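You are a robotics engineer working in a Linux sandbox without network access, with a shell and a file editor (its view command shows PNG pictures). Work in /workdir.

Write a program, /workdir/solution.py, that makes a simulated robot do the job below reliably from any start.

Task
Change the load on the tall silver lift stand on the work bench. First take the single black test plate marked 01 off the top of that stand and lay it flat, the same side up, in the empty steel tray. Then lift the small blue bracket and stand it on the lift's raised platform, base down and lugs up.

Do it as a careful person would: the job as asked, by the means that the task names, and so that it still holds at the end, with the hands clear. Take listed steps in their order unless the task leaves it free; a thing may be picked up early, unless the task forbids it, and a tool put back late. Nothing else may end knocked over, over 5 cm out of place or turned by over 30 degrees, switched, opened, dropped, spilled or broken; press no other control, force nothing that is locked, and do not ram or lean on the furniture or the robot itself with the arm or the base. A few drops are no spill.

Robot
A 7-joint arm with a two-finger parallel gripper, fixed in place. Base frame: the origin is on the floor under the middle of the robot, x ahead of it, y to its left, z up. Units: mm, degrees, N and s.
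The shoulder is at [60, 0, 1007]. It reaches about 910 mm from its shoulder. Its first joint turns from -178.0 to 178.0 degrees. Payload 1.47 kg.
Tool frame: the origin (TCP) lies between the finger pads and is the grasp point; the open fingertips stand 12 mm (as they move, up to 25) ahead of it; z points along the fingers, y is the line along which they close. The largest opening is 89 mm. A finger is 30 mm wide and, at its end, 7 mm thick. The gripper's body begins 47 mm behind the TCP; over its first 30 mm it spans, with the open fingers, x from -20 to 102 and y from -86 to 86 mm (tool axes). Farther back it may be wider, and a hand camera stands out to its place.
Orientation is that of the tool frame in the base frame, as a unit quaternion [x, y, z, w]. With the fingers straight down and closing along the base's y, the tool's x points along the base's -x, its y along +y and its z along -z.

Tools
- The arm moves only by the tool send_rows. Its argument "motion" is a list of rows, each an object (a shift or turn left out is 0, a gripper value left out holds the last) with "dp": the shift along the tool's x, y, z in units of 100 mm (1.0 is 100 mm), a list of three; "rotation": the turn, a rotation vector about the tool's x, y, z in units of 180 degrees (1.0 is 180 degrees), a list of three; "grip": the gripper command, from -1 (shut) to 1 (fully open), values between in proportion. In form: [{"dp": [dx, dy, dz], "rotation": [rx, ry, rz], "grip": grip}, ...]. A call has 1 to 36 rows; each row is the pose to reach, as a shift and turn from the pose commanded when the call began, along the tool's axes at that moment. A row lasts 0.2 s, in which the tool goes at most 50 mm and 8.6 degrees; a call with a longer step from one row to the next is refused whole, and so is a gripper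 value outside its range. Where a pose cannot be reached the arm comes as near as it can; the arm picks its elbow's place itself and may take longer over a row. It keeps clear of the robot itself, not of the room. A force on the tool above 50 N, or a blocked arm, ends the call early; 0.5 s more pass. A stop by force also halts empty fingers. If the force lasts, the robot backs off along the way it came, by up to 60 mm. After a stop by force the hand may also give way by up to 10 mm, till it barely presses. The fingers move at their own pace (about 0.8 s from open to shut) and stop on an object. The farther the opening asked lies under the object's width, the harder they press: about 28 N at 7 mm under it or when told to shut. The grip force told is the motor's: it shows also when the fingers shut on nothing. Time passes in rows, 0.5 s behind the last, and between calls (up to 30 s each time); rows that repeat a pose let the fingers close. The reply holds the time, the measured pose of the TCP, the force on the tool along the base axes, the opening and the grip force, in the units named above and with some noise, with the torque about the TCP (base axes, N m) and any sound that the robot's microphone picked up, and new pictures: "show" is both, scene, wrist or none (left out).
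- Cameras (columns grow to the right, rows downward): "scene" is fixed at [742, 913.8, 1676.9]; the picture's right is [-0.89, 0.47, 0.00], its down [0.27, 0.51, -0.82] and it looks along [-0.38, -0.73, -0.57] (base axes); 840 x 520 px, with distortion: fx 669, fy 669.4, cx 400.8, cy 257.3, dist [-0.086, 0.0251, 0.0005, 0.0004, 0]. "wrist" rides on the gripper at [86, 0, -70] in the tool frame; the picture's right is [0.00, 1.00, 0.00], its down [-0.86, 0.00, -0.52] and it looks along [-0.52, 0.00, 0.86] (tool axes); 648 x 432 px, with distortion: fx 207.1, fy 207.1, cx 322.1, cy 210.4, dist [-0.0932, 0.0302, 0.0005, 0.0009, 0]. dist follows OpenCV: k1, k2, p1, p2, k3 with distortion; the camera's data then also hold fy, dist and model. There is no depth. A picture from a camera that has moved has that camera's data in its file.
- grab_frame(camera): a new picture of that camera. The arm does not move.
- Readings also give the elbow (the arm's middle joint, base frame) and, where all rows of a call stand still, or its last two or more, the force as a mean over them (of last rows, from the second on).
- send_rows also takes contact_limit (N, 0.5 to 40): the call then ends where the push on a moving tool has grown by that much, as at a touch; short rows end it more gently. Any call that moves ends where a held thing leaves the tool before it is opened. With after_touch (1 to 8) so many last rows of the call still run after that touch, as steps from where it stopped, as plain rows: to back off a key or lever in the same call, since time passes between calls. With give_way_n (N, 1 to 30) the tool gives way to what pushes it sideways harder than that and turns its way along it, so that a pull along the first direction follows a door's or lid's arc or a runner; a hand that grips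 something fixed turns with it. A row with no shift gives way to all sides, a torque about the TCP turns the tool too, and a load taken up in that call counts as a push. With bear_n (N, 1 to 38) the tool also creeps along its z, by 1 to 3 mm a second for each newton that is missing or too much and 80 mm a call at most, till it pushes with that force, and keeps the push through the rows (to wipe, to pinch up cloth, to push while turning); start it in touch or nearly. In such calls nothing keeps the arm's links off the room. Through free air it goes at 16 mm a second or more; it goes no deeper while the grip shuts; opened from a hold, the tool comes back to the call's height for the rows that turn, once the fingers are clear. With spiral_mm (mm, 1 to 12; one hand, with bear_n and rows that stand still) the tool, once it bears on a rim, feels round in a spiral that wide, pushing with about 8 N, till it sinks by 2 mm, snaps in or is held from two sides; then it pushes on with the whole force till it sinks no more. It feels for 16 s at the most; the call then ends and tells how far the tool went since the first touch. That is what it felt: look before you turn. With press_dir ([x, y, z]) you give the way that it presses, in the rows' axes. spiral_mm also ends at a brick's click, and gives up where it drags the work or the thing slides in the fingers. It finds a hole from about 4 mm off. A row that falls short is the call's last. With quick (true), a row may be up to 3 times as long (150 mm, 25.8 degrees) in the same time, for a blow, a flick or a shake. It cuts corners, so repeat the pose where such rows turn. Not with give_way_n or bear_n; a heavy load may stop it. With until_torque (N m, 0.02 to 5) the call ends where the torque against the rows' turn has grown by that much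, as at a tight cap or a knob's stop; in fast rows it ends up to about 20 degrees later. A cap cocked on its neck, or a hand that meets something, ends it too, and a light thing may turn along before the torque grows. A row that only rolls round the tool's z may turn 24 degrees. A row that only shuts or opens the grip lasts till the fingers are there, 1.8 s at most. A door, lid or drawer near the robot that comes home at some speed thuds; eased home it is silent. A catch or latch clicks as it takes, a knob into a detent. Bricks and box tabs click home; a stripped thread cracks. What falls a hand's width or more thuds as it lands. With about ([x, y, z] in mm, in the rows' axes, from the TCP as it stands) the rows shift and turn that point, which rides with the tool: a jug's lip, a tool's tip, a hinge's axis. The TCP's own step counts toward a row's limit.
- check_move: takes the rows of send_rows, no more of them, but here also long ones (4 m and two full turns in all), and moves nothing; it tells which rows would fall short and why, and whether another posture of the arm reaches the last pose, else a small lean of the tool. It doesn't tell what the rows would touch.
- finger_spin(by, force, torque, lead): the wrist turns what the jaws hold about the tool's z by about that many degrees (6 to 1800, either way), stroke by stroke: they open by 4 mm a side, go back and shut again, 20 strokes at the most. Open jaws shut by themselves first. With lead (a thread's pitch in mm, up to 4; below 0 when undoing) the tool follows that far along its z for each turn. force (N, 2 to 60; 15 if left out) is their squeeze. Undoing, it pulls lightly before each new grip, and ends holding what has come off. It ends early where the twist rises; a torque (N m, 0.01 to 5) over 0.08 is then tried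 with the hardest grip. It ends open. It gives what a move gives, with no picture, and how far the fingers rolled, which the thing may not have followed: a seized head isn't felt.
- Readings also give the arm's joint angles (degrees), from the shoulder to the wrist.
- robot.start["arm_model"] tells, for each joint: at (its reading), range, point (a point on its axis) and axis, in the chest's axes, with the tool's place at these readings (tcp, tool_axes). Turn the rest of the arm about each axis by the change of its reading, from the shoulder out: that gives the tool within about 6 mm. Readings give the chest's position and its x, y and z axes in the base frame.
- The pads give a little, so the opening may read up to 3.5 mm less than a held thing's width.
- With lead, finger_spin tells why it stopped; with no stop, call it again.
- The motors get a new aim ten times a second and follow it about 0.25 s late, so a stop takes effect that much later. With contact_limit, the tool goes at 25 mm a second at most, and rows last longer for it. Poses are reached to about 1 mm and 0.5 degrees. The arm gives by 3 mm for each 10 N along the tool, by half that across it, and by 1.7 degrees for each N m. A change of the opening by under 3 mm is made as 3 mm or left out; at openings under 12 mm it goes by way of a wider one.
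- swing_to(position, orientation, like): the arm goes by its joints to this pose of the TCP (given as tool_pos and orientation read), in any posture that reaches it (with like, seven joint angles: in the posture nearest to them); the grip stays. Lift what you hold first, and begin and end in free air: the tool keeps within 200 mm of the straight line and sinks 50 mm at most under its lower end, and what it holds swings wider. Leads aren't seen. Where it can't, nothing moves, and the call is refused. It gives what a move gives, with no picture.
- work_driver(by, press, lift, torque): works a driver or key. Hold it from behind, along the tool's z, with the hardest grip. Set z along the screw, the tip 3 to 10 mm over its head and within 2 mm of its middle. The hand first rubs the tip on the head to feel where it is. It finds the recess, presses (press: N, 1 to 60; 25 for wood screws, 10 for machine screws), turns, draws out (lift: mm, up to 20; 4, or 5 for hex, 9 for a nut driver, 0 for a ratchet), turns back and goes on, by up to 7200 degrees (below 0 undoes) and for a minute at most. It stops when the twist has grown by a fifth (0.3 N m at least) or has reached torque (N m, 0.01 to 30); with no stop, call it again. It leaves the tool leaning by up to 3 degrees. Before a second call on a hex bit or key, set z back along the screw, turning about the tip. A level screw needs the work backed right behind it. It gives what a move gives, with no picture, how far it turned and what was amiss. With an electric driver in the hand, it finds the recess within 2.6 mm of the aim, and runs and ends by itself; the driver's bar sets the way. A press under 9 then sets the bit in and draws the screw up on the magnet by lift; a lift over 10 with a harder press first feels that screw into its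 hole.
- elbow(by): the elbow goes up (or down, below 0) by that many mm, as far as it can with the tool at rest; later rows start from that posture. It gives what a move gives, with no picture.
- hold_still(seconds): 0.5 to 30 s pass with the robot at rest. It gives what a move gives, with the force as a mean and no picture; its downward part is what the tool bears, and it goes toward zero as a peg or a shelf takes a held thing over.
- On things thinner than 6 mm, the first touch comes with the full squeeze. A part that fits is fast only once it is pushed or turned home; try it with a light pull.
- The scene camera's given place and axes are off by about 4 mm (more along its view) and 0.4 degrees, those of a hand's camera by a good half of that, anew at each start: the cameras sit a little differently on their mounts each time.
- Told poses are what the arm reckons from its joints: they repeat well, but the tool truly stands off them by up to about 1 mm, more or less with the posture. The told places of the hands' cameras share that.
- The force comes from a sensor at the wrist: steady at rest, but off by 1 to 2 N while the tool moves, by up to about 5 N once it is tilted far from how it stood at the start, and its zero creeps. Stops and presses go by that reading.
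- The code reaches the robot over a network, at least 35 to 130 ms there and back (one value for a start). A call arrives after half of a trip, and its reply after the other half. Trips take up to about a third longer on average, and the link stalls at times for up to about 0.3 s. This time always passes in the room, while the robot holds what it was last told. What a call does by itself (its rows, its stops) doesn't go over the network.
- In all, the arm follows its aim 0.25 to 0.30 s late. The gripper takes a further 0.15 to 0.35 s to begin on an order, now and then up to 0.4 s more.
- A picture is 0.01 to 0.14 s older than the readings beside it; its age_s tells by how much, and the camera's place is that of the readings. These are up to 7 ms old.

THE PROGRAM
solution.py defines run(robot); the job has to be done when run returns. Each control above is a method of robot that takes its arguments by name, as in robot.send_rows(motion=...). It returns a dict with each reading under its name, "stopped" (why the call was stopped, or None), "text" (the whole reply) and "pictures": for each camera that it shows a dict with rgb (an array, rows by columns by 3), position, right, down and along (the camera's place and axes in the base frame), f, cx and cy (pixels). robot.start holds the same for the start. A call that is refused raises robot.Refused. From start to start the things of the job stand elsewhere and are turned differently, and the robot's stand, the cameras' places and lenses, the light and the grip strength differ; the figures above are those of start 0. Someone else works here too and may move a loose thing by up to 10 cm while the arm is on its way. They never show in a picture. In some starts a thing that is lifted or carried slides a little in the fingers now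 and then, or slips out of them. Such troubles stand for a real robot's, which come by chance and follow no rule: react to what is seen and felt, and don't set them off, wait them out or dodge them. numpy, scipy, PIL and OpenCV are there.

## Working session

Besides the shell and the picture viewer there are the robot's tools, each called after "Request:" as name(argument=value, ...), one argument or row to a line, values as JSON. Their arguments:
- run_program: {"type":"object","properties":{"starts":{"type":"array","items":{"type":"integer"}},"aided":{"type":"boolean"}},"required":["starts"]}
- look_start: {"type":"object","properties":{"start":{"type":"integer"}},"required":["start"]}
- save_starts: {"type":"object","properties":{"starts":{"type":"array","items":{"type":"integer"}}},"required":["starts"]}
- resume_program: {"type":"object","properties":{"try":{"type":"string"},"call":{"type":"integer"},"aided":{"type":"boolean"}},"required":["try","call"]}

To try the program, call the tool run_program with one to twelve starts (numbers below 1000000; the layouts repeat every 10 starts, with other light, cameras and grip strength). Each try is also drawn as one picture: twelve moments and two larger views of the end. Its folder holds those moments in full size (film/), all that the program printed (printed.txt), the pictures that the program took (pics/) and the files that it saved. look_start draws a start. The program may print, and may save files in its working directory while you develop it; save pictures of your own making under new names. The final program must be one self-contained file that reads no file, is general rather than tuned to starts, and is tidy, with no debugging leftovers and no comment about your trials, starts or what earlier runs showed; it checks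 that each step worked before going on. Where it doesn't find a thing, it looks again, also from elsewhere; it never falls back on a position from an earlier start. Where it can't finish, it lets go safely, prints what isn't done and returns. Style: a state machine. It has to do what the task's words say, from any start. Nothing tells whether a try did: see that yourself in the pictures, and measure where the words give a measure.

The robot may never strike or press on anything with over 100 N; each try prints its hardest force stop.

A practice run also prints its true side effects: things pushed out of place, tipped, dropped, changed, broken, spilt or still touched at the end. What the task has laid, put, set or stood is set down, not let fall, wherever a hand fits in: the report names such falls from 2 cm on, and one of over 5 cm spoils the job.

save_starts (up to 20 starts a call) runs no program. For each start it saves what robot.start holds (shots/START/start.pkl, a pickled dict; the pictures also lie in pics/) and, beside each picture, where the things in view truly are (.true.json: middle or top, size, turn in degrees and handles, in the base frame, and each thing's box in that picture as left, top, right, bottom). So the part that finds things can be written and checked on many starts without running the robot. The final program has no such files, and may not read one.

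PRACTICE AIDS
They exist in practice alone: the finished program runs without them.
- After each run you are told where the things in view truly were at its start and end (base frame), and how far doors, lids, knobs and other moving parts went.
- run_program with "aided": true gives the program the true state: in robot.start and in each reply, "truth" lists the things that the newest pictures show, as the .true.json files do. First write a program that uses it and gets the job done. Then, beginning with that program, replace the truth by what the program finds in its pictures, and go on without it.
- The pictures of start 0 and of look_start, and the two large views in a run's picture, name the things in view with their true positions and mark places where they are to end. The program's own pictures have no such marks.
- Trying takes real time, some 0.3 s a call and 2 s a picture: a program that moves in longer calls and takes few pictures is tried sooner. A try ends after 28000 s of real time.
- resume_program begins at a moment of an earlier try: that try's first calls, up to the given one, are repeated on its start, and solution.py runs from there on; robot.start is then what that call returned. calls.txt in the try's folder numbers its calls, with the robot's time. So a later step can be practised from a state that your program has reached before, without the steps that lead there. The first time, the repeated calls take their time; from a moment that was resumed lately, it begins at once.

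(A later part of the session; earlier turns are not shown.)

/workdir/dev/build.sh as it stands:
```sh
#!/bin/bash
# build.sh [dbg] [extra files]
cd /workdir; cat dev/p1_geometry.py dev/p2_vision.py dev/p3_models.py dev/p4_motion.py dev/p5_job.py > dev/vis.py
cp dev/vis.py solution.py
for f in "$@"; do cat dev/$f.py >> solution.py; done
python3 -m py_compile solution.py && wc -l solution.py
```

```bash
cd /workdir && grep -vE '^\s*$|^    (send_|swing|hold_|check:)' runs/050_start139/printed.txt | cut -c1-200
```

```text
>> survey
    view 001 
    view 002 
<< survey cpu 3.7 the test plate [ 561.3  408.8 1214.2] yaw 47.0 slope 0.0 TRUE [561.0, 408.0, 1216.0] -43.0 tilt 0 [1213.0, 1218.0]
   tray [311.8 361.  900. ] yaw 55.1 slope 0.0  TRUE [312.0, 359.0, 903.0] -125.0 tilt None None lift [ 561.3  408.8 1211.7] yaw 47.0 slope 0.0
>> pick
   PLAN pick az 47 tilt 30 width 80.0 at [-2.7  0.   6.3] cost 1.31 J [ 35.  -8.   0.  89.   7.  71. -13.]
    view 003 
      fit refit_load colour support 1.00 seen 1.00 moved [1.3 0.2]
<< refit_load cpu 0.2 the test plate [ 560.9  407.5 1214.2] yaw 46.9 slope 0.0 TRUE [561.0, 408.0, 1216.0] -43.0 tilt 0 [1213.0, 1218.0]
    view 004 
      fit refit_load colour support 0.98 seen 1.00 moved [1.1 0.3]
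<< refit_load cpu 0.2 the test plate [ 561.5  407.1 1215. ] yaw 47.1 slope 0.0 TRUE [561.0, 408.0, 1216.0] -43.0 tilt 0 [1213.0, 1218.0]
<< pick cpu 5.2 the test plate [ 561.5  407.1 1215. ] yaw 47.1 slope 0.0 TRUE [477.0, 315.0, 1257.0] -43.0 tilt 0 [1255.0, 1260.0]
>> carry
   PLAN place final True [310.1 358.9 924.4] az 55 tilt 30 cost 0.36 J [ 55. -30.   0. 134.  -0.  46.   0.]
      fit measure_hold colour support 0.98 seen 0.71 moved [1.7 1.6]
      fit measure_hold colour support 0.98 seen 0.71 moved [9.3 1.7]
      fit measure_hold colour support 0.55 seen 0.76 moved [13.  10.7]
    view 005 held [311.5 360.5 946.6] yaw 55.4 slope 1.3 change [[0.7, -0.0, -1.4], [-0.0, 1.6, -0.0]] TRUE [311.0, 361.0, 949.0] -35.0 tilt 0 [946.0, 952.0]
      fit refit_tray yellow support 0.71 seen 0.46 moved [4. 0.]
   tray [311.8 361.  900. ] yaw 55.1 slope 0.0  TRUE [312.0, 359.0, 903.0] -125.0 tilt None None lift [ 561.5  407.1 1212.5] yaw 47.1 slope 0.0
<< carry cpu 0.7 the test plate [ 561.5  407.1 1215. ] yaw 47.1 slope 0.0 TRUE [311.0, 361.0, 949.0] -35.0 tilt 0 [946.0, 952.0]
>> find_tray
      fit measure_hold colour support 0.99 seen 0.71 moved [1.  1.9]
      fit measure_hold colour support 0.99 seen 0.71 moved [11.7  1.5]
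      fit measure_hold colour support 0.53 seen 0.76 moved [15.8 13.4]
    view 006 held [311.3 361.  982.6] yaw 55.0 slope 0.2 change [[-0.0, 0.0, 1.0], [0.0, -1.9, 0.0]] TRUE [312.0, 362.0, 984.0] -35.0 tilt 0 [981.0, 987.0]
      fit refit_tray yellow support 0.76 seen 0.36 moved [3.4 0.1]
   tray [311.8 361.  900. ] yaw 55.1 slope 0.0  TRUE [312.0, 359.0, 903.0] -125.0 tilt None None lift [ 561.5  407.1 1212.5] yaw 47.1 slope 0.0
      fit refit_tray yellow support 0.80 seen 0.63 moved [8.9 0.5]
   tray [315.  352.7 900. ] yaw 54.6 slope 0.0  TRUE [312.0, 359.0, 903.0] -125.0 tilt None None lift [ 561.5  407.1 1212.5] yaw 47.1 slope 0.0
<< find_tray cpu 0.4 the test plate [ 561.5  407.1 1215. ] yaw 47.1 slope 0.0 TRUE [312.0, 362.0, 984.0] -35.0 tilt 0 [981.0, 986.0]
   tray [315.  352.7 900. ] yaw 54.6 slope 0.0  TRUE [312.0, 359.0, 903.0] -125.0 tilt None None lift [ 561.5  407.1 1212.5] yaw 47.1 slope 0.0
>> carry
   PLAN place final True [313.5 351.  924.3] az 54 tilt 29 cost 0.24 J [ 54. -31.  -0. 135.   0.  47.  -0.]
      fit measure_hold colour support 0.95 seen 0.72 moved [0. 0.]
      fit measure_hold colour support 0.97 seen 0.72 moved [10.8  0.2]
      fit measure_hold colour support 0.56 seen 0.75 moved [14.8 11.7]
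    view 007 held [315.3 352.7 947.3] yaw 54.5 slope 0.3 change [[-0.0, 0.0, 0.0], [-0.0, 0.0, -0.0]] TRUE [316.0, 354.0, 949.0] -35.0 tilt 1 [946.0, 952.0]
      fit refit_tray yellow support 0.72 seen 0.47 moved [4.5 0.6]
   tray [312.7 356.6 900. ] yaw 55.2 slope 0.0  TRUE [312.0, 359.0, 903.0] -125.0 tilt None None lift [ 561.5  407.1 1212.5] yaw 47.1 slope 0.0
<< carry cpu 0.4 the test plate [ 561.5  407.1 1215. ] yaw 47.1 slope 0.0 TRUE [313.0, 358.0, 949.0] -34.0 tilt 0 [946.0, 952.0]
>> lower
<< lower cpu 0.0 the test plate [312.7 356.6 905.5] yaw 55.2 slope 0.0 TRUE [314.0, 357.0, 906.0] -35.0 tilt 0 [904.0, 909.0]
>> check
    view 008 
      fit check colour support 1.00 seen 1.00 moved [1.1 0. ]
      fit refit_tray yellow support 0.87 seen 0.67 moved [0.9 0.3]
   tray [312.4 357.4 900. ] yaw 54.9 slope 0.0  TRUE [313.0, 359.0, 903.0] -125.0 tilt None None lift [ 561.5  407.1 1212.5] yaw 47.1 slope 0.0
<< check cpu 0.2 the test plate [313.8 356.5 905.5] yaw 55.2 slope 0.0 TRUE [314.0, 357.0, 906.0] -35.0 tilt 0 [904.0, 909.0]
>> inspect
    view 009 
    view 010 
      fit <genexpr> warmth support 0.97 seen 1.00 moved [0.2 2.6]
      fit <genexpr> warmth support 0.97 seen 1.00 moved [ 1.6 17.4]
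      fit <genexpr> warmth support 0.24 seen 1.00 moved [3.2 0.8]
      fit <genexpr> warmth support 0.44 seen 1.00 moved [3.6 2.1]
      fit <genexpr> warmth support 0.28 seen 1.00 moved [4.  6.8]
      fit <genexpr> warmth support 0.32 seen 1.00 moved [5.9 1.4]
      fit <genexpr> warmth support 0.64 seen 1.00 moved [3.1 3. ]
      fit <genexpr> warmth support 0.64 seen 1.00 moved [ 4.1 16.7]
      fit <genexpr> warmth support 0.44 seen 1.00 moved [3.5 1.2]
      fit <genexpr> warmth support 0.64 seen 1.00 moved [ 2.7 22.7]
      match_bracket 0.87 [353.4  35.  900. ] yaw 122.6 slope 0.0
<< inspect cpu 1.5 the blue bracket [353.4  35.  900. ] yaw 122.6 slope 0.0 TRUE [354.0, 35.0, 919.0] -57.0 tilt 0 [900.0, 938.0]
>> pick
   PLAN pick az -57 tilt 35 width 28 at [ 6.2 -0.  31.8] cost 1.64 J [ 30. -42.   4. 137. -33.  86.  93.]
    view 011 
      fit refit_load warmth support 1.00 seen 1.00 moved [0.6 0.3]
<< refit_load cpu 0.1 the blue bracket [352.8  34.8 900. ] yaw 122.9 slope 0.0 TRUE [354.0, 35.0, 919.0] -57.0 tilt 0 [900.0, 938.0]
<< pick cpu 4.0 the blue bracket [352.8  34.8 900. ] yaw 122.9 slope 0.0 TRUE [331.0, 80.0, 919.0] -58.0 tilt 0 [900.0, 938.0]
PICK: the fingers did not close on the blue bracket
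>> inspect
    view 012 
    view 013 
      fit <genexpr> warmth support 0.99 seen 1.00 moved [0.2 1.7]
      fit <genexpr> warmth support 0.99 seen 1.00 moved [ 1.2 18.2]
      fit <genexpr> warmth support 0.39 seen 1.00 moved [4.5 1.7]
      fit <genexpr> warmth support 0.35 seen 1.00 moved [ 4.7 13.9]
      fit <genexpr> warmth support 0.21 seen 1.00 moved [1.3 2.3]
      fit <genexpr> warmth support 0.27 seen 1.00 moved [4.9 5.2]
      fit <genexpr> warmth support 0.64 seen 1.00 moved [5.  1.1]
      fit <genexpr> warmth support 0.60 seen 1.00 moved [ 6.8 18.4]
      fit <genexpr> warmth support 0.53 seen 1.00 moved [8.  2.4]
      fit <genexpr> warmth support 0.64 seen 1.00 moved [ 3.4 20.9]
      match_bracket 0.89 [329.1  79.3 900. ] yaw 121.7 slope 0.0
<< inspect cpu 1.8 the blue bracket [329.1  79.3 900. ] yaw 121.7 slope 0.0 TRUE [331.0, 80.0, 919.0] -58.0 tilt 0 [900.0, 938.0]
>> inspect
    view 014 
    view 015 
      fit <genexpr> warmth support 0.87 seen 1.00 moved [0.7 1.8]
      fit <genexpr> warmth support 0.87 seen 1.00 moved [ 2.4 18.1]
      fit <genexpr> warmth support 0.40 seen 1.00 moved [5.  1.7]
      fit <genexpr> warmth support 0.21 seen 1.00 moved [4.8 3.3]
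      fit <genexpr> warmth support 0.28 seen 1.00 moved [4.7 0. ]
      fit <genexpr> warmth support 0.31 seen 1.00 moved [5.4 2.4]
      fit <genexpr> warmth support 0.48 seen 1.00 moved [5.  0.8]
      fit <genexpr> warmth support 0.49 seen 1.00 moved [ 5.6 19.1]
      fit <genexpr> warmth support 0.54 seen 1.00 moved [ 4.4 20.6]
      fit <genexpr> warmth support 0.37 seen 1.00 moved [4.  1.1]
      match_bracket 0.84 [329.7  79.4 900. ] yaw 121.8 slope 0.0
<< inspect cpu 1.5 the blue bracket [329.7  79.4 900. ] yaw 121.8 slope 0.0 TRUE [331.0, 80.0, 919.0] -58.0 tilt 0 [900.0, 938.0]
>> pick
   PLAN pick az -58 tilt 35 width 28 at [ 6.2 -0.  31.8] cost 1.64 J [ 20. -42.  18. 136. -23.  86.  93.]
    view 016 
      fit refit_load warmth support 0.99 seen 1.00 moved [0.6 0.1]
<< refit_load cpu 0.1 the blue bracket [329.1  79.3 900. ] yaw 121.7 slope 0.0 TRUE [331.0, 80.0, 919.0] -58.0 tilt 0 [900.0, 938.0]
      fit measure_hold warmth support 0.98 seen 0.44 moved [0.4 0.2]
      fit measure_hold warmth support 0.98 seen 0.45 moved [9.5 2.6]
      fit measure_hold warmth support 0.98 seen 0.43 moved [19.9  4. ]
    view 017 held [328.5  80.  964.3] yaw 121.8 slope 0.5 change [[0.4, -0.0, -0.3], [-0.0, -0.2, -0.0]] TRUE [329.0, 80.0, 984.0] -58.0 tilt 0 [965.0, 1003.0]
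<< pick cpu 4.0 the blue bracket [329.1  79.3 900. ] yaw 121.7 slope 0.0 TRUE [329.0, 80.0, 984.0] -58.0 tilt 0 [965.0, 1003.0]
>> carry
   PLAN place final True [ 557.8  403.3 1245.6] az 47 tilt 35 cost 0.63 J [ 34. -11.   0.  90.   8.  68. -14.]
      fit measure_hold warmth support 1.00 seen 0.44 moved [0.4 0.2]
      fit measure_hold warmth support 1.00 seen 0.44 moved [10.7  1.1]
      fit measure_hold warmth support 1.00 seen 0.44 moved [21.2  2.2]
    view 018 held [ 477.3  315.  1254.3] yaw -132.9 slope 0.2 change [[-0.5, 0.0, -0.0], [-0.0, 0.2, -0.0]] TRUE [477.0, 316.0, 1274.0] 47.0 tilt 0 [1255.0, 1293.0]
      fit refit_platform colour support 0.98 seen 1.00 moved [1. 2.]
   tray [312.4 357.4 900. ] yaw 54.9 slope 0.0  TRUE [313.0, 359.0, 903.0] -125.0 tilt None None lift [ 561.7  408.1 1212.6] yaw 45.1 slope 0.0
<< carry cpu 0.6 the blue bracket [329.1  79.3 900. ] yaw 121.7 slope 0.0 TRUE [561.0, 409.0, 1265.0] 45.0 tilt 0 [1246.0, 1284.0]
>> lower
<< lower cpu 0.0 the blue bracket [ 561.7  408.1 1212.6] yaw -134.9 slope 0.0 TRUE [562.0, 409.0, 1232.0] 45.0 tilt 0 [1213.0, 1251.0]
>> check
    view 019 
    view 020 
      fit check warmth support 0.98 seen 1.00 moved [1.1 0.3]
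<< check cpu 0.2 the blue bracket [ 561.9  408.9 1211.9] yaw -135.1 slope 0.0 TRUE [562.0, 409.0, 1232.0] 45.0 tilt 0 [1213.0, 1251.0]
>> review
    view 021 
    view 022 
      fit refit_tray yellow support 1.00 seen 1.00 moved [3.5 0.2]
   tray [312.4 360.9 900. ] yaw 55.1 slope 0.0  TRUE [313.0, 359.0, 903.0] -125.0 tilt None None lift [ 561.7  408.1 1212.6] yaw 45.1 slope 0.0
      fit review colour support 1.00 seen 1.00 moved [2.1 0.3]
      fit review warmth support 0.96 seen 1.00 moved [1.9 0.1]
<< review cpu 0.4 the blue bracket [ 561.9  408.9 1211.9] yaw -135.1 slope 0.0 TRUE [562.0, 409.0, 1232.0] 45.0 tilt 0 [1213.0, 1251.0]
 END {'SURVEY': 1, 'INSPECT': 3, 'PICK': 3, 'CARRY': 3, 'FIND_TRAY': 1, 'LOWER': 2, 'CHECK': 2, 'REVIEW': 1} todo []                                                                                    
```

View /workdir/runs/050_start139/film.png

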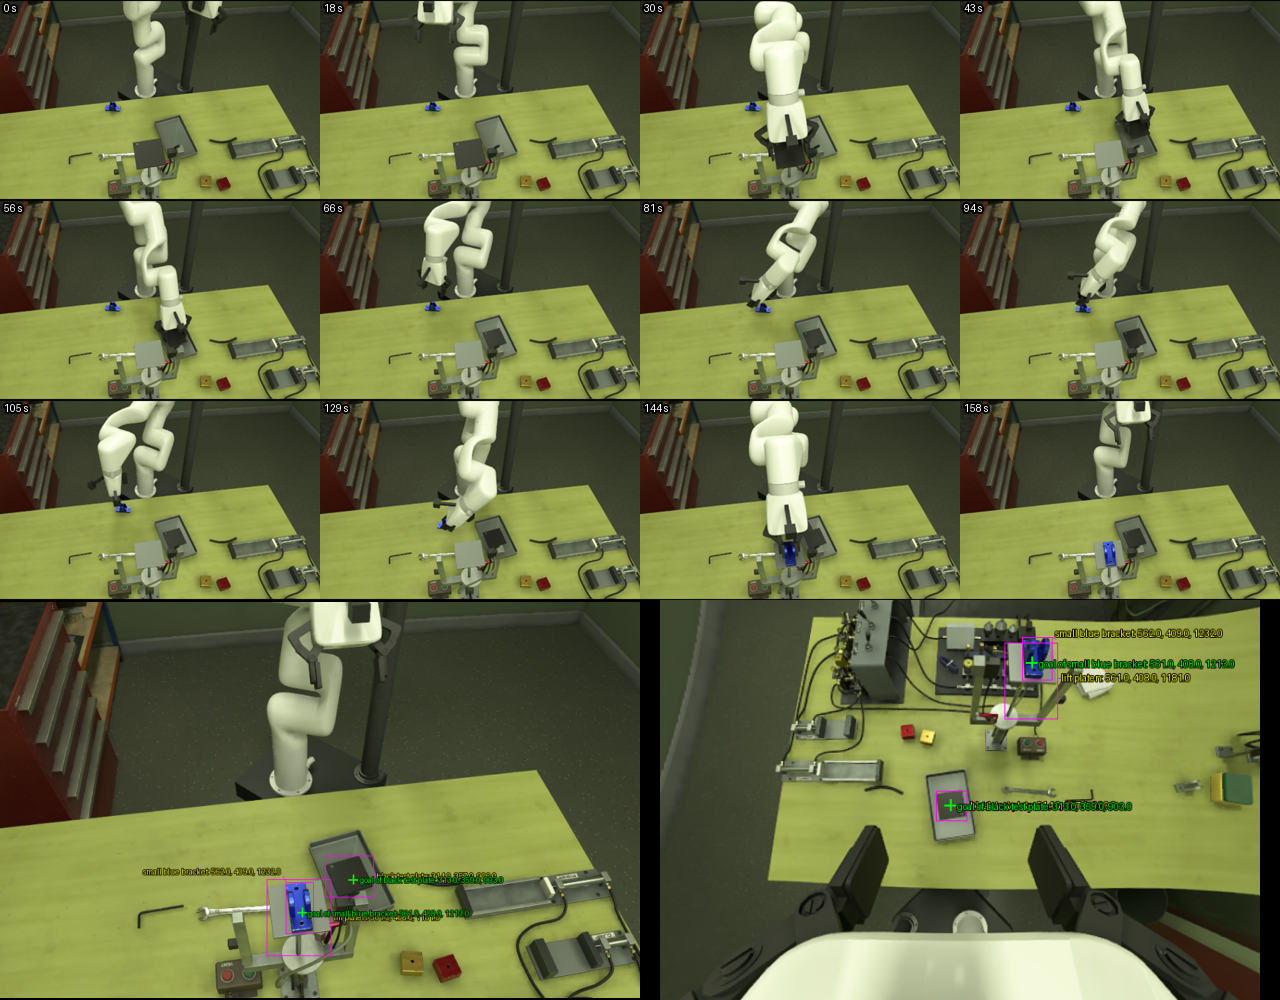

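```bash
cd /workdir && dev/build.sh && awk 'length>120' solution.py | wc -l; grep -nE "truth|pickle|dbg|FORCED|open\(" solution.py; cp solution.py dev/final_v4.py; cat dev/p1_geometry.py dev/p4_motion.py | head -420
```

```text
1677 solution.py
0
"""Changes the load on the lift stand: the test plate goes into the tray, the bracket onto the lift.

Things are found by fitting their known shapes to the hand camera's pictures. Grips and postures are
planned on a model of the arm, and a state machine (class Job) does and checks one step after another.
Poses are 4 x 4 matrices in the base frame; units are mm, degrees and N.
"""
import contextlib
import copy
import functools
import itertools
from dataclasses import dataclass, replace
from enum import Enum, auto

import cv2
import numpy as np
from scipy.spatial.transform import Rotation

BENCH_Z = 900.0
PLATE_SIZE, PLATE_THICK = 80.0, 5.0
PLATFORM_SIZE, PLATFORM_HEIGHT = 76.0, 313.0
TRAY_SIZE, TRAY_RIM, TRAY_FLOOR = (200.0, 125.0), 22.0, 3.0
FULL_OPENING = 88.9
TRAVEL_Z = BENCH_Z + 200


# ---------------------------------------------------------------- geometry

def shift(x=0.0, y=0.0, z=0.0):
    pose = np.eye(4)
    pose[:3, 3] = x, y, z
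    return pose


def turn(axis, degrees):
    pose = np.eye(4)
    pose[:3, :3] = Rotation.from_euler(axis, degrees, degrees=True).as_matrix()
    return pose


def leaning(azimuth, tilt):
    """Hand whose fingers point down, leaning by tilt toward azimuth, with the camera on that side."""
    return turn('z', azimuth) @ turn('y', -tilt) @ turn('x', 180)


def apply(pose, points):
    """Points (n, 3) under a pose, or under each of a stack of poses."""
    return points @ np.swapaxes(pose[..., :3, :3], -1, -2) + pose[..., None, :3, 3]


def heading(vector):
    return np.degrees(np.arctan2(vector[1], vector[0]))


def polar(radius, azimuth):
    return radius * np.array([np.cos(np.radians(azimuth)), np.sin(np.radians(azimuth))])


def slope(pose):
    """Angle between a pose's z axis and the vertical."""
    return np.degrees(np.arccos(np.clip(pose[2, 2], -1, 1)))


def difference(start, end):
    """Shift and rotation vector from one pose to another, in the first one's axes."""
    step = np.linalg.inv(start) @ end
    return step[:3, 3], Rotation.from_matrix(step[:3, :3]).as_rotvec(degrees=True)


def distance(start, end):
    """Length and angle between two poses."""
    return tuple(np.linalg.norm(part) for part in difference(start, end))


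def close(start, end, length, angle):
    return all(np.less(distance(start, end), (length, angle)))


def between(start, end, shares):
    """Poses at the given shares of the straight way between two poses."""
    move, spin = difference(start, end)
    steps = np.tile(np.eye(4), (len(shares), 1, 1))
    steps[:, :3, 3] = np.outer(shares, move)
    steps[:, :3, :3] = Rotation.from_rotvec(np.outer(shares, spin), degrees=True).as_matrix()
    return start @ steps


def nudged(pose, change):
    """A pose shifted along, and turned about its own origin round, the base axes."""
    result = pose.copy()
    result[:3, 3] += change[:3]
    result[:3, :3] = Rotation.from_rotvec(change[3:], degrees=True).as_matrix() @ pose[:3, :3]
    return result


def block(xs, ys, zs):
    return np.array(list(itertools.product(xs, ys, zs)), float)


def filled(corners, spacing):
    """A grid of points throughout a body with eight corners, ordered as block() orders them."""
    grid = corners.reshape(2, 2, 2, 3)
    for axis in range(3):
        first, last = np.split(grid, 2, axis)
        count = int(np.ceil(np.linalg.norm(last - first, axis=-1).max() / spacing)) + 1
        grid = np.concatenate([first + share * (last - first) for share in np.linspace(0, 1, count)], axis)
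    return grid.reshape(-1, 3)


# ---------------------------------------------------------------- shapes, as lists of convex parts

def slab(size, low, high):
    return block((-size / 2, size / 2), (-size / 2, size / 2), (low, high))


def lug(ys):
    profile = [(-17, 8), (17, 8)] + [polar(13.5, angle) + (0, 24.5) for angle in range(10, 171, 20)]
    return np.array([(x, y, z) for x, z in profile for y in ys], float)


def tray_rim():
    """Only the rim gives the tray a dependable outline, since its outer walls mirror the bench."""
    inner = np.array(TRAY_SIZE) / 2 - 7
    rim = [(inner + polar(7, angle)) * signs for angle in (0, 45, 90)
           for signs in itertools.product((-1, 1), repeat=2)]
    return np.array([(x, y, z) for x, y in rim for z in (TRAY_RIM - 3, TRAY_RIM)])


PLATE_SHAPE = [slab(PLATE_SIZE, -PLATE_THICK / 2, PLATE_THICK / 2)]
PLATFORM_SHAPE = [slab(PLATFORM_SIZE, -4, 0)]
TRAY_SHAPE = [tray_rim()]
BRACKET_SHAPE = [block((-35, 35), (-14, 14), (0, 8)), lug((-14, -7)), lug((7, 14))]

# Room taken by the lift, from its platform's top, with x pointing away from the robot.
LIFT_BOXES = np.array([[(-38, -38, -5), (38, 38, 0)],          # platform
                       [(-10, 53, -200), (10, 100, 0)],        # upright with the limit switch
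                       [(-6, 68, 0), (6, 92, 25)],             # the switch's arm
                       [(-10, -94, -200), (10, -70, -4)],      # plain upright
                       [(-40, -40, -170), (40, 72, -70)],      # flange and lever
                       [(-17, -100, -194), (80, 100, -70)],    # crossbar, and the hoses behind it
                       [(-23, -23, -320), (90, 23, -190)],     # post
                       [(-34, -34, -320), (34, 34, -306)],     # foot
                       [(-48, -154, -320), (8, -64, -270)]],   # box with the air buttons
                      float)


def fingertip_z(opening):
    """How far the fingertips stand ahead of the TCP: their linkage carries them forward as they shut."""
    return np.sqrt(55.0 ** 2 - (35.5 - (FULL_OPENING - opening) / 2) ** 2) - 30.0


def finger_pair(opening, width, ys, zs):
    """Two boxes that ride with the fingers; ys count outward from the pads and zs from the tips."""
    return [block((-width / 2, width / 2), side * (opening / 2 + np.array(ys)), fingertip_z(opening) + np.array(zs))
            for side in (-1, 1)]


def finger_shape(opening):
    """The two pads, the ribs on their backs and their roots."""
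    return (finger_pair(opening, 30, (0, 7), (-37, 0)) + finger_pair(opening, 8, (7, 12), (-21, -9))
            + finger_pair(opening, 30, (7, 12), (-37, -21)))


def hand_shape(opening):
    """The hand without its fingers: two links, the body, the box on its back and the camera."""
    root, half = fingertip_z(opening) - 37, opening / 2
    links = [np.array([(x, side * y, z) for x in (-15, 15)
                       for y, z in ((half, root), (20, -75), (half + 16, root), (half / 2 + 66, -75))])
             for side in (-1, 1)]
    body = np.array([(sx * x, sy * 56, z) for sx in (-1, 1) for sy in (-1, 1) for x, z in ((21, -46), (40, -130))])
    return links + [body, block((-56, -30), (-18, 18), (-115, -78)), block((72, 108), (-20, 20), (-88, -54))]


def resting(shape, orientation, z):
    """Pose in which a shape, so turned, touches the level z, with its middle over the origin."""
    points = apply(orientation, np.vstack(shape))
    middle = (points.min(0) + points.max(0)) / 2
    return shift(-middle[0], -middle[1], z - points[:, 2].min()) @ orientation


def lowest(shape, pose):
    return apply(pose, np.vstack(shape))[:, 2].min()


# ---------------------------------------------------------------- moving and looking

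class Setback(Exception):
    """A step did not work out; the state machine tries it another way."""


class Refusal(Setback):
    """The robot would not take a call; nothing has moved."""


class Blocked(Setback):
    """No grip on the load can be planned."""


class Dropped(Setback):
    """The load is no longer in the fingers."""


class Rig:
    """The robot, with what it holds: planned moves, the gripper and the cameras."""
    TRAVEL_GAP = 12.0
    EDGE_GAP = 200.0                   # a load is raised only this far from the bench's edge
    TOUCH, LIGHT_TOUCH = 2.5, 1.0      # the lift's platform sinks under about 2 N
    BEARING = 5.0
    SQUEEZE = 12.0                     # gives the full grip; fingers that shut farther on nothing would hit the bench

    def __init__(self, robot):
        self.robot, self.reading = robot, robot.start
        self.arm = Arm(robot.start)
        self.room = Room(self.arm.shoulder)
        self.held = self.grip = None
        self.way_out = []
        self.offsets = []
        camera = View(robot.start['pictures']['wrist'])
        self.camera = shift(*camera.origin)
        self.camera[:3, :3] = camera.axes.T
        self.camera = np.linalg.inv(self.pose) @ self.camera

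    @property
    def pose(self):
        pose = shift(*self.reading['tool_pos'])
        pose[:3, :3] = Rotation.from_quat(self.reading['orientation']).as_matrix()
        return pose

    @property
    def joints(self):
        return np.array(self.reading['joint angles'], float)

    @property
    def opening(self):
        return float(np.clip(self.reading['opening'], 0, FULL_OPENING))

    @property
    def held_pose(self):
        return self.pose @ np.linalg.inv(self.grip.tool)

    def call(self, control, **arguments):
        """Runs a control and tells why it stopped early, if it did."""
        try:
            self.reading = getattr(self.robot, control)(**arguments)
        except self.robot.Refused as refusal:
            raise Refusal(f'{control} was refused: {refusal}') from None
        stopped = self.reading['stopped']
        if self.held and (self.opening < self.grip.width - 6 or 'left the tool' in (stopped or '')):
            raise Dropped(f'{self.held.name} left the fingers')
        return stopped

    def rows(self, poses):
        steps = (difference(self.pose, pose) for pose in poses)
        return [{'dp': (move / 100).tolist(), 'rotation': (spin / 180).tolist()} for move, spin in steps]

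    def glide(self, target, step=40.0):
        """Goes straight to a pose, starting and ending gently, by at most step mm a row."""
        length, angle = distance(self.pose, target)
        count = int(np.pi / 2 * max(length / step, angle / 8)) + 1
        if count > 36:
            self.glide(between(self.pose, target, [0.5])[0], step)
            return self.glide(target, step)
        shares = (1 - np.cos(np.pi * np.arange(1, count + 1) / count)) / 2
        stopped = self.call('send_rows', motion=self.rows(between(self.pose, target, shares)))
        if not close(self.pose, target, 6, 3):
            raise Setback(f'a move fell short: {stopped}')

    def reach(self, target, step):
        """Goes to a pose unless the tool is there, and once more if it ends a little off."""
        for _ in range(2):
            if not close(self.pose, target, 1.0, 0.6):
                self.glide(target, step)

    def feel(self, target, step):
        """Goes slowly toward a pose; True if something is touched on the way, twice at the same place."""
        start, touch = self.pose, None
        limit = self.LIGHT_TOUCH if self.room.at_lift(target) else self.TOUCH
        for _ in range(12):
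            count = int(np.clip(np.ceil(distance(self.pose, target)[0] / step), 1, 36))
            poses = between(self.pose, target, np.arange(1, count + 1) / count)
            if not self.call('send_rows', motion=self.rows(poses), contact_limit=limit):
                return False
            if touch is not None and close(touch, self.pose, 2.0, 2):
                break
            touch, step = self.pose, min(step, 1.5)
            back = (start - target)[:3, 3]
            self.glide(shift(*3 * back / max(np.linalg.norm(back), 1e-6)) @ touch)
        return True

    def draw(self, way):
        """Moves along a level way while bearing down on what the fingertips touch."""
        count = min(36, int(np.linalg.norm(way) / 2) + 1)
        poses = between(self.pose, shift(*way) @ self.pose, np.arange(1, count + 1) / count)
        self.call('send_rows', motion=self.rows(poses), bear_n=self.BEARING, press_dir=(-self.pose[2, :3]).tolist())

    def set_opening(self, opening):
        if abs(opening - self.opening) > 1:
            self.call('send_rows', motion=[{'grip': 2 * opening / FULL_OPENING - 1}] * 2)

    def in_reach(self, poses):
        return 'every row is in reach' in self.robot.check_move(motion=self.rows(poses))['text']

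    def view(self, picture, offset=(0, 0, 0), margin=9):
        """A picture as a view with the hand masked out."""
        view = View(picture, offset)
        view.hide(finger_shape(self.opening) + hand_shape(self.opening)[:3], self.pose, margin)
        return view

    def look(self):
        """A new view from the hand camera. Also measures how a held load now sits in the fingers."""
        picture = self.robot.grab_frame(camera='wrist')['pictures']['wrist']
        if not self.held and self.opening > 84 and len(self.offsets) < 5:
            offset = mount_offset(picture, self.pose, self.opening)
            if offset is not None:
                self.offsets.append(offset)
        view = self.view(picture, np.median(self.offsets, axis=0), 3) if self.offsets else self.view(picture)
        if self.held:
            self.measure_hold(view.within(self.pose))
            view.hide(self.held.shape, self.held_pose, 5)
        self.room.note(view)
        return view

    def measure_hold(self, view):
        """Fits the held load where it was and, in case that it has slid, farther down between the pads."""
        down = -self.pose[2, :3] * (1, 0, 1)
        fits = [fit_outline(self.held.shape, shift(*slide * down) @ np.linalg.inv(self.grip.tool), [view],
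                            self.held.cue, BETWEEN_PADS, 14) for slide in (0, 11, 22)]
        fit = max(fits, key=lambda fit: fit.support + 0.1 * (fit is fits[0]))
        if fit.good(0.55, 0.2):
            self.grip = replace(self.grip, tool=np.linalg.inv(fit.pose))

    def look_from_outside(self):
        return self.view(self.robot.grab_frame(camera='scene')['pictures']['scene'])

    def hand_gaps(self, tools, opening):
        points, radii = hand_spheres(round(opening, 1))
        return self.room.clearance(apply(tools, points), radii)

    def postures(self, chains):
        """For each chain of poses, the best posture in which the arm can go along it, as cost and first joints."""
        seeds = self.arm.seeds(chains[:, 0])
        poses = np.repeat(chains, seeds.shape[1], 0)
        first, usable = self.arm.solve(poses[:, 0], seeds.reshape(-1, 7), 24)
        costs = abs(first - self.joints).max(1) / 200
        joints = first.copy()
        for index in range(chains.shape[1]):
            if not usable.any():
                break
            solved, reached = self.arm.solve(poses[usable, index], joints[usable], 7)
            centres, radii = self.arm.spheres(solved)
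            off_column = np.linalg.norm((centres - self.arm.shoulder)[:, :4, :2], axis=-1) > 135
            reached &= (off_column | (centres[:, :4, 2] > self.arm.shoulder[2] + 160)).all(1)
            reached &= (self.room.clearance(centres, radii) > 10) & (abs(solved - joints[usable]).max(1) < 70)
            costs[usable] += self.arm.strain(solved).sum(1) / 2
            joints[usable] = solved
            usable[usable] = reached
        costs = np.where(usable, costs, np.inf).reshape(seeds.shape[:2])
        return costs.min(1), first.reshape(seeds.shape)[np.arange(len(chains)), costs.argmin(1)]

    def is_clear(self, postures):
        """Whether the arm, the hand and what it holds keep clear of the room along a path."""
        tools = self.arm.forward(postures)[0]
        gaps = self.hand_gaps(tools, np.round(self.opening))
        gaps = np.minimum(gaps, self.room.clearance(*self.arm.spheres(postures)))
        if self.held:
            points = np.vstack(self.held.shape + [filled(self.held.shape[0], 12)])
            gaps = np.minimum(gaps, self.room.clearance(apply(tools @ np.linalg.inv(self.grip.tool), points), 0))
        return gaps.min() > min(self.TRAVEL_GAP, gaps[0] - 1, gaps[-1] - 1)

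    def straight_path(self, poses, then=()):
        """The postures on straight ways from here through poses, or None if they or those then are not clear."""
        path = self.arm.follow([self.pose, *poses], self.joints)
        if path is None or not self.is_clear(path):
            return None
        rest = self.arm.follow([poses[-1], *then], path[-1])
        if rest is None or self.room.clearance(*self.arm.spheres(rest)).min() < 5:
            return None
        return path if self.in_reach([*poses, *then]) else None

    def leave(self):
        """Backs out of the place where the hand last worked."""
        while self.way_out:
            self.glide(self.way_out.pop(0), 25.0)

    def rise(self):
        """Goes up to where it can travel, if the way there is clear."""
        risen = self.room.gate_over(self.pose)
        if not close(self.pose, risen, 2, 1) and self.straight_path([risen]) is not None:
            self.glide(risen)

    def go_inland(self):
        """Carries the load in from the bench's edge at the height that it has, as far as the way is clear."""
        for way in np.arange(self.EDGE_GAP - self.room.inland(self.held_pose[:3, 3]), 20, -40):
            inward = shift(*way * self.room.lift[:3, 0]) @ self.pose
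            if self.straight_path([inward]) is not None:
                return self.glide(inward, 25.0)

    def straight_route(self, target, gate, then, joints=None):
        """Poses that lead to a target by straight ways, ending in about the posture if one is given; or None."""
        risen = self.room.gate_over(self.pose)
        middle = between(risen, gate, [0.5])[0]
        middle[:3, 3] = *self.arm.shoulder[:2] + polar(380, heading(middle[:3, 3] - self.arm.shoulder)), BENCH_Z + 420
        for route in ([target], [gate, target], [risen, target], [risen, gate, target], [risen, middle, gate, target]):
            path = self.straight_path(route, then)
            if path is not None and (joints is None or abs(path[-1] - joints).max() < 70):
                return route
        return None

    def travel(self, target, gate, joints, then=()):
        """Goes to a target, if need be by way of its gate in the given posture, so that the poses then can follow."""
        self.leave()
        if self.held and target[2, 3] > self.pose[2, 3] + 100:
            self.go_inland()
        route = self.straight_route(target, gate, then, None if self.held else joints)
        if route is None:
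            self.rise()
            with contextlib.suppress(Refusal):         # then the posture that the arm is in has to do
                self.change_posture(joints)
            route = self.straight_route(target, gate, then)
        if route is None:
            raise Setback('the arm cannot get there')
```

```bash
cd /workdir && cat dev/p1_geometry.py dev/p4_motion.py | tail -n +421
```

```text
        for pose in route:
            if not close(self.pose, pose, 2, 1):
                self.glide(pose)

    def change_posture(self, joints):
        """Swings to a posture; where that is refused, turns toward the work first, away from the robot's mast."""
        try:
            self.swing(joints)
        except Refusal:
            aside = heading(self.pose[:3, 3] - self.arm.shoulder) - self.room.facing
            self.swing(self.joints - aside * np.eye(7)[0])
            self.swing(joints)

    def swing(self, joints):
        """Goes by the joints, directly or by way of raised postures; a load is kept over the bench."""
        first, last = self.arm.raised(self.joints), self.arm.raised(joints)
        paths = []
        for stops in ([], [last], [first], [first, last]):
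            corners = [self.joints, *stops, joints]
            legs = [np.linspace(start, end, 8 * int(abs(end - start).max() / 50 + 1) + 1)[1:]
                    for start, end in zip(corners, corners[1:])]
            paths.append(np.vstack([self.joints, *legs]))
        paths = [path for path in paths if self.is_clear(path)]
        if not paths:
            raise Setback('there is no clear way there')
        path = min(paths, key=lambda path: bool(self.held) and not self.room.over_bench(self.arm.forward(path)[0]))
        for piece in path[1:].reshape(-1, 8, 7):
            self.swing_along(piece)

    def swing_along(self, postures):
        """Swings to the last of a row of postures; in two halves where the whole is refused."""
        pose = self.arm.forward(postures)[0][-1]
        try:
            self.call('swing_to', position=pose[:3, 3].tolist(), like=postures[-1].tolist(),
                      orientation=Rotation.from_matrix(pose[:3, :3]).as_quat().tolist())
        except Refusal:
            if len(postures) == 1:
                raise
            for half in np.split(postures, 2):
                self.swing_along(half)
        if not close(self.pose, pose, 8, 4) or abs(self.joints - postures[-1]).max() > 40:
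            raise Setback('a swing fell short')

    def visit(self, poses, costs):
        """Goes to the cheapest of some poses in free air that it can get to, and tells which, or None."""
        chains = np.array([(self.room.gate_over(pose), pose) for pose in poses])
        strain, joints = self.postures(chains)
        costs = np.where(self.hand_gaps(chains, FULL_OPENING).min(1) > 25, strain + costs, np.inf)
        for index in [index for index in np.argsort(costs)[:4] if np.isfinite(costs[index])]:
            try:
                self.travel(chains[index, 1], chains[index, 0], joints[index])
                return index
            except Dropped:
                raise
            except Setback:
                continue
        return None


# ---------------------------------------------------------------- planning grips

@dataclass
class Work:
    """A pose of the tool at a load, for picking it up or putting it down."""
    tool: np.ndarray
    grip: Grip
    cost: float
    goal: np.ndarray = None        # the pose in which the load is to be put
    back: float = 0.0              # the hand comes in on a slant, from this far back
    joints: np.ndarray = None      # the posture at its gate
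    final: bool = False            # the goal is where the load belongs


def has_room(rig, work):
    """Whether the hand fits at a work, with the fingers open and shut, and on its way there."""
    if (rig.room.clearance(apply(work.tool, np.vstack(finger_shape(work.grip.width))), 0) < 0.2
            or rig.hand_gaps(work.tool, work.grip.opening) < 0.2):
        return False
    gate, hover = rig.room.approach(work.tool, work.back)
    way = np.vstack([between(work.tool, hover, [0.3, 0.6]), between(hover, gate, [0, 0.33, 0.66, 1])])
    return np.all(rig.hand_gaps(way, work.grip.opening) > (0, 0, 2, 2, 2, 2))


def is_handy(room, tool):
    """Whether the hand is fairly upright, and at the lift has its camera high enough to look down on it."""
    return tool[2, 2] < 0.3 and abs(tool[2, 1]) < 0.6 and (tool[2, 0] > -0.25 or not room.at_lift(tool))


def workable(rig, works, limit):
    """The cheapest of the works for which the hand has room and the arm a posture, with their whole cost."""
    works = [replace(work, cost=work.cost + 2 * rig.room.mishaps_at(work.tool))
             for work in works if is_handy(rig.room, work.tool)]
    works.sort(key=lambda work: work.cost)
    found = []
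    for first in range(0, len(works), 60):
        batch = [work for work in works[first:first + 60] if has_room(rig, work)]
        if batch:
            costs, joints = rig.postures(np.array([(*rig.room.approach(work.tool, work.back), work.tool)
                                                   for work in batch]))
            found += [replace(work, cost=work.cost + cost, joints=posture)
                      for work, cost, posture in zip(batch, costs, joints) if np.isfinite(cost)]
        if len(found) >= limit:
            break
    return sorted(found, key=lambda work: work.cost)[:limit]


def touchdown(load, goal, grip):
    """The tool's pose at which the load, or the fingertips that reach past it, come down at a goal."""
    tool = goal @ grip.tool
    return shift(z=max(0.0, lowest(load.shape, goal) - lowest(finger_shape(grip.width), tool)) + 0.5) @ tool


def destinations(rig, load):
    """Lists of (pose, cost) where the load may be put: where it belongs, then places for a new grip."""
    spots = rig.room.free_spots(np.r_[load.seat(rig.room)[:2, 3], BENCH_Z])
    as_it_lies = resting(load.shape, shift(*-load.pose[:3, 3]) @ load.pose, 0)
    return [load.goals(rig.room)] + [
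        [(shift(*spot) @ turn('z', yaw) @ lie, 0.3 * rank + slope(lie) / 60)
         for rank, spot in enumerate(spots) for lie in lies
         for yaw in heading(spot - rig.arm.shoulder) + np.arange(0, 360, 45)]
        for lies in (*load.halfway_lies(), [as_it_lies])]


def placings(load, goals, grip, cost=0.0):
    """The works that put the load, so gripped, at the goals, with the fingers closing along a level line."""
    return [Work(touchdown(load, goal, grip), grip, cost + extra, goal)
            for goal, extra in goals if abs((goal @ grip.tool)[2, 1]) < 0.1]


def plan_pick(rig, load):
    """The best grip on the load with which it can also be put where it belongs, or else a step nearer to that."""
    for thin_things, back in itertools.product((True, False), (0, 100)):
        rig.room.update(load.shape, load.pose, thin_things)
        picks = workable(rig, [Work(load.pose @ grip.tool, grip, grip.cost, back=back) for grip in load.grips], 80)
        if picks and load.is_placed(rig.room):
            return picks[0]
        for goals in destinations(rig, load):
            places = workable(rig, [work for pick in picks for work in placings(load, goals, pick.grip, pick.cost)], 25)
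            pairs = [(place.cost + abs(place.joints - pick.joints).max() / 120, pick)
                     for place in places for pick in picks if pick.grip is place.grip]
            if pairs:
                return min(pairs, key=lambda pair: pair[0])[1]
    raise Blocked(f'there is no way to grip {load.name}')


def plan_place(rig, load, aside):
    """The best work that puts the held load down; with aside, not where it belongs."""
    rig.room.update(load.shape, load.pose)
    for stage, goals in enumerate(destinations(rig, load)):
        places = [] if aside and stage == 0 else workable(rig, placings(load, goals, rig.grip), 25)
        if places:
            return replace(places[0], final=stage == 0)
    raise Setback(f'there is no way to put {load.name} down')


def plan_slide(rig, plate):
    """The best work that sets the shut fingertips on the middle of the plate."""
    works = []
    for azimuth, tilt in itertools.product(range(0, 360, 45), (10, 30)):
        hand = leaning(azimuth, tilt)
        tool = shift(*plate.pose[:3, 3] + (0, 0, PLATE_THICK / 2)) @ hand @ shift(15, 0, -fingertip_z(0))
        works.append(Work(tool, Grip(np.linalg.inv(plate.pose) @ tool, 0, 0, 0), tilt / 30))
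    for work in workable(rig, works, 1):
        return work
    raise Blocked(f'there is no way to touch {plate.name}')
```

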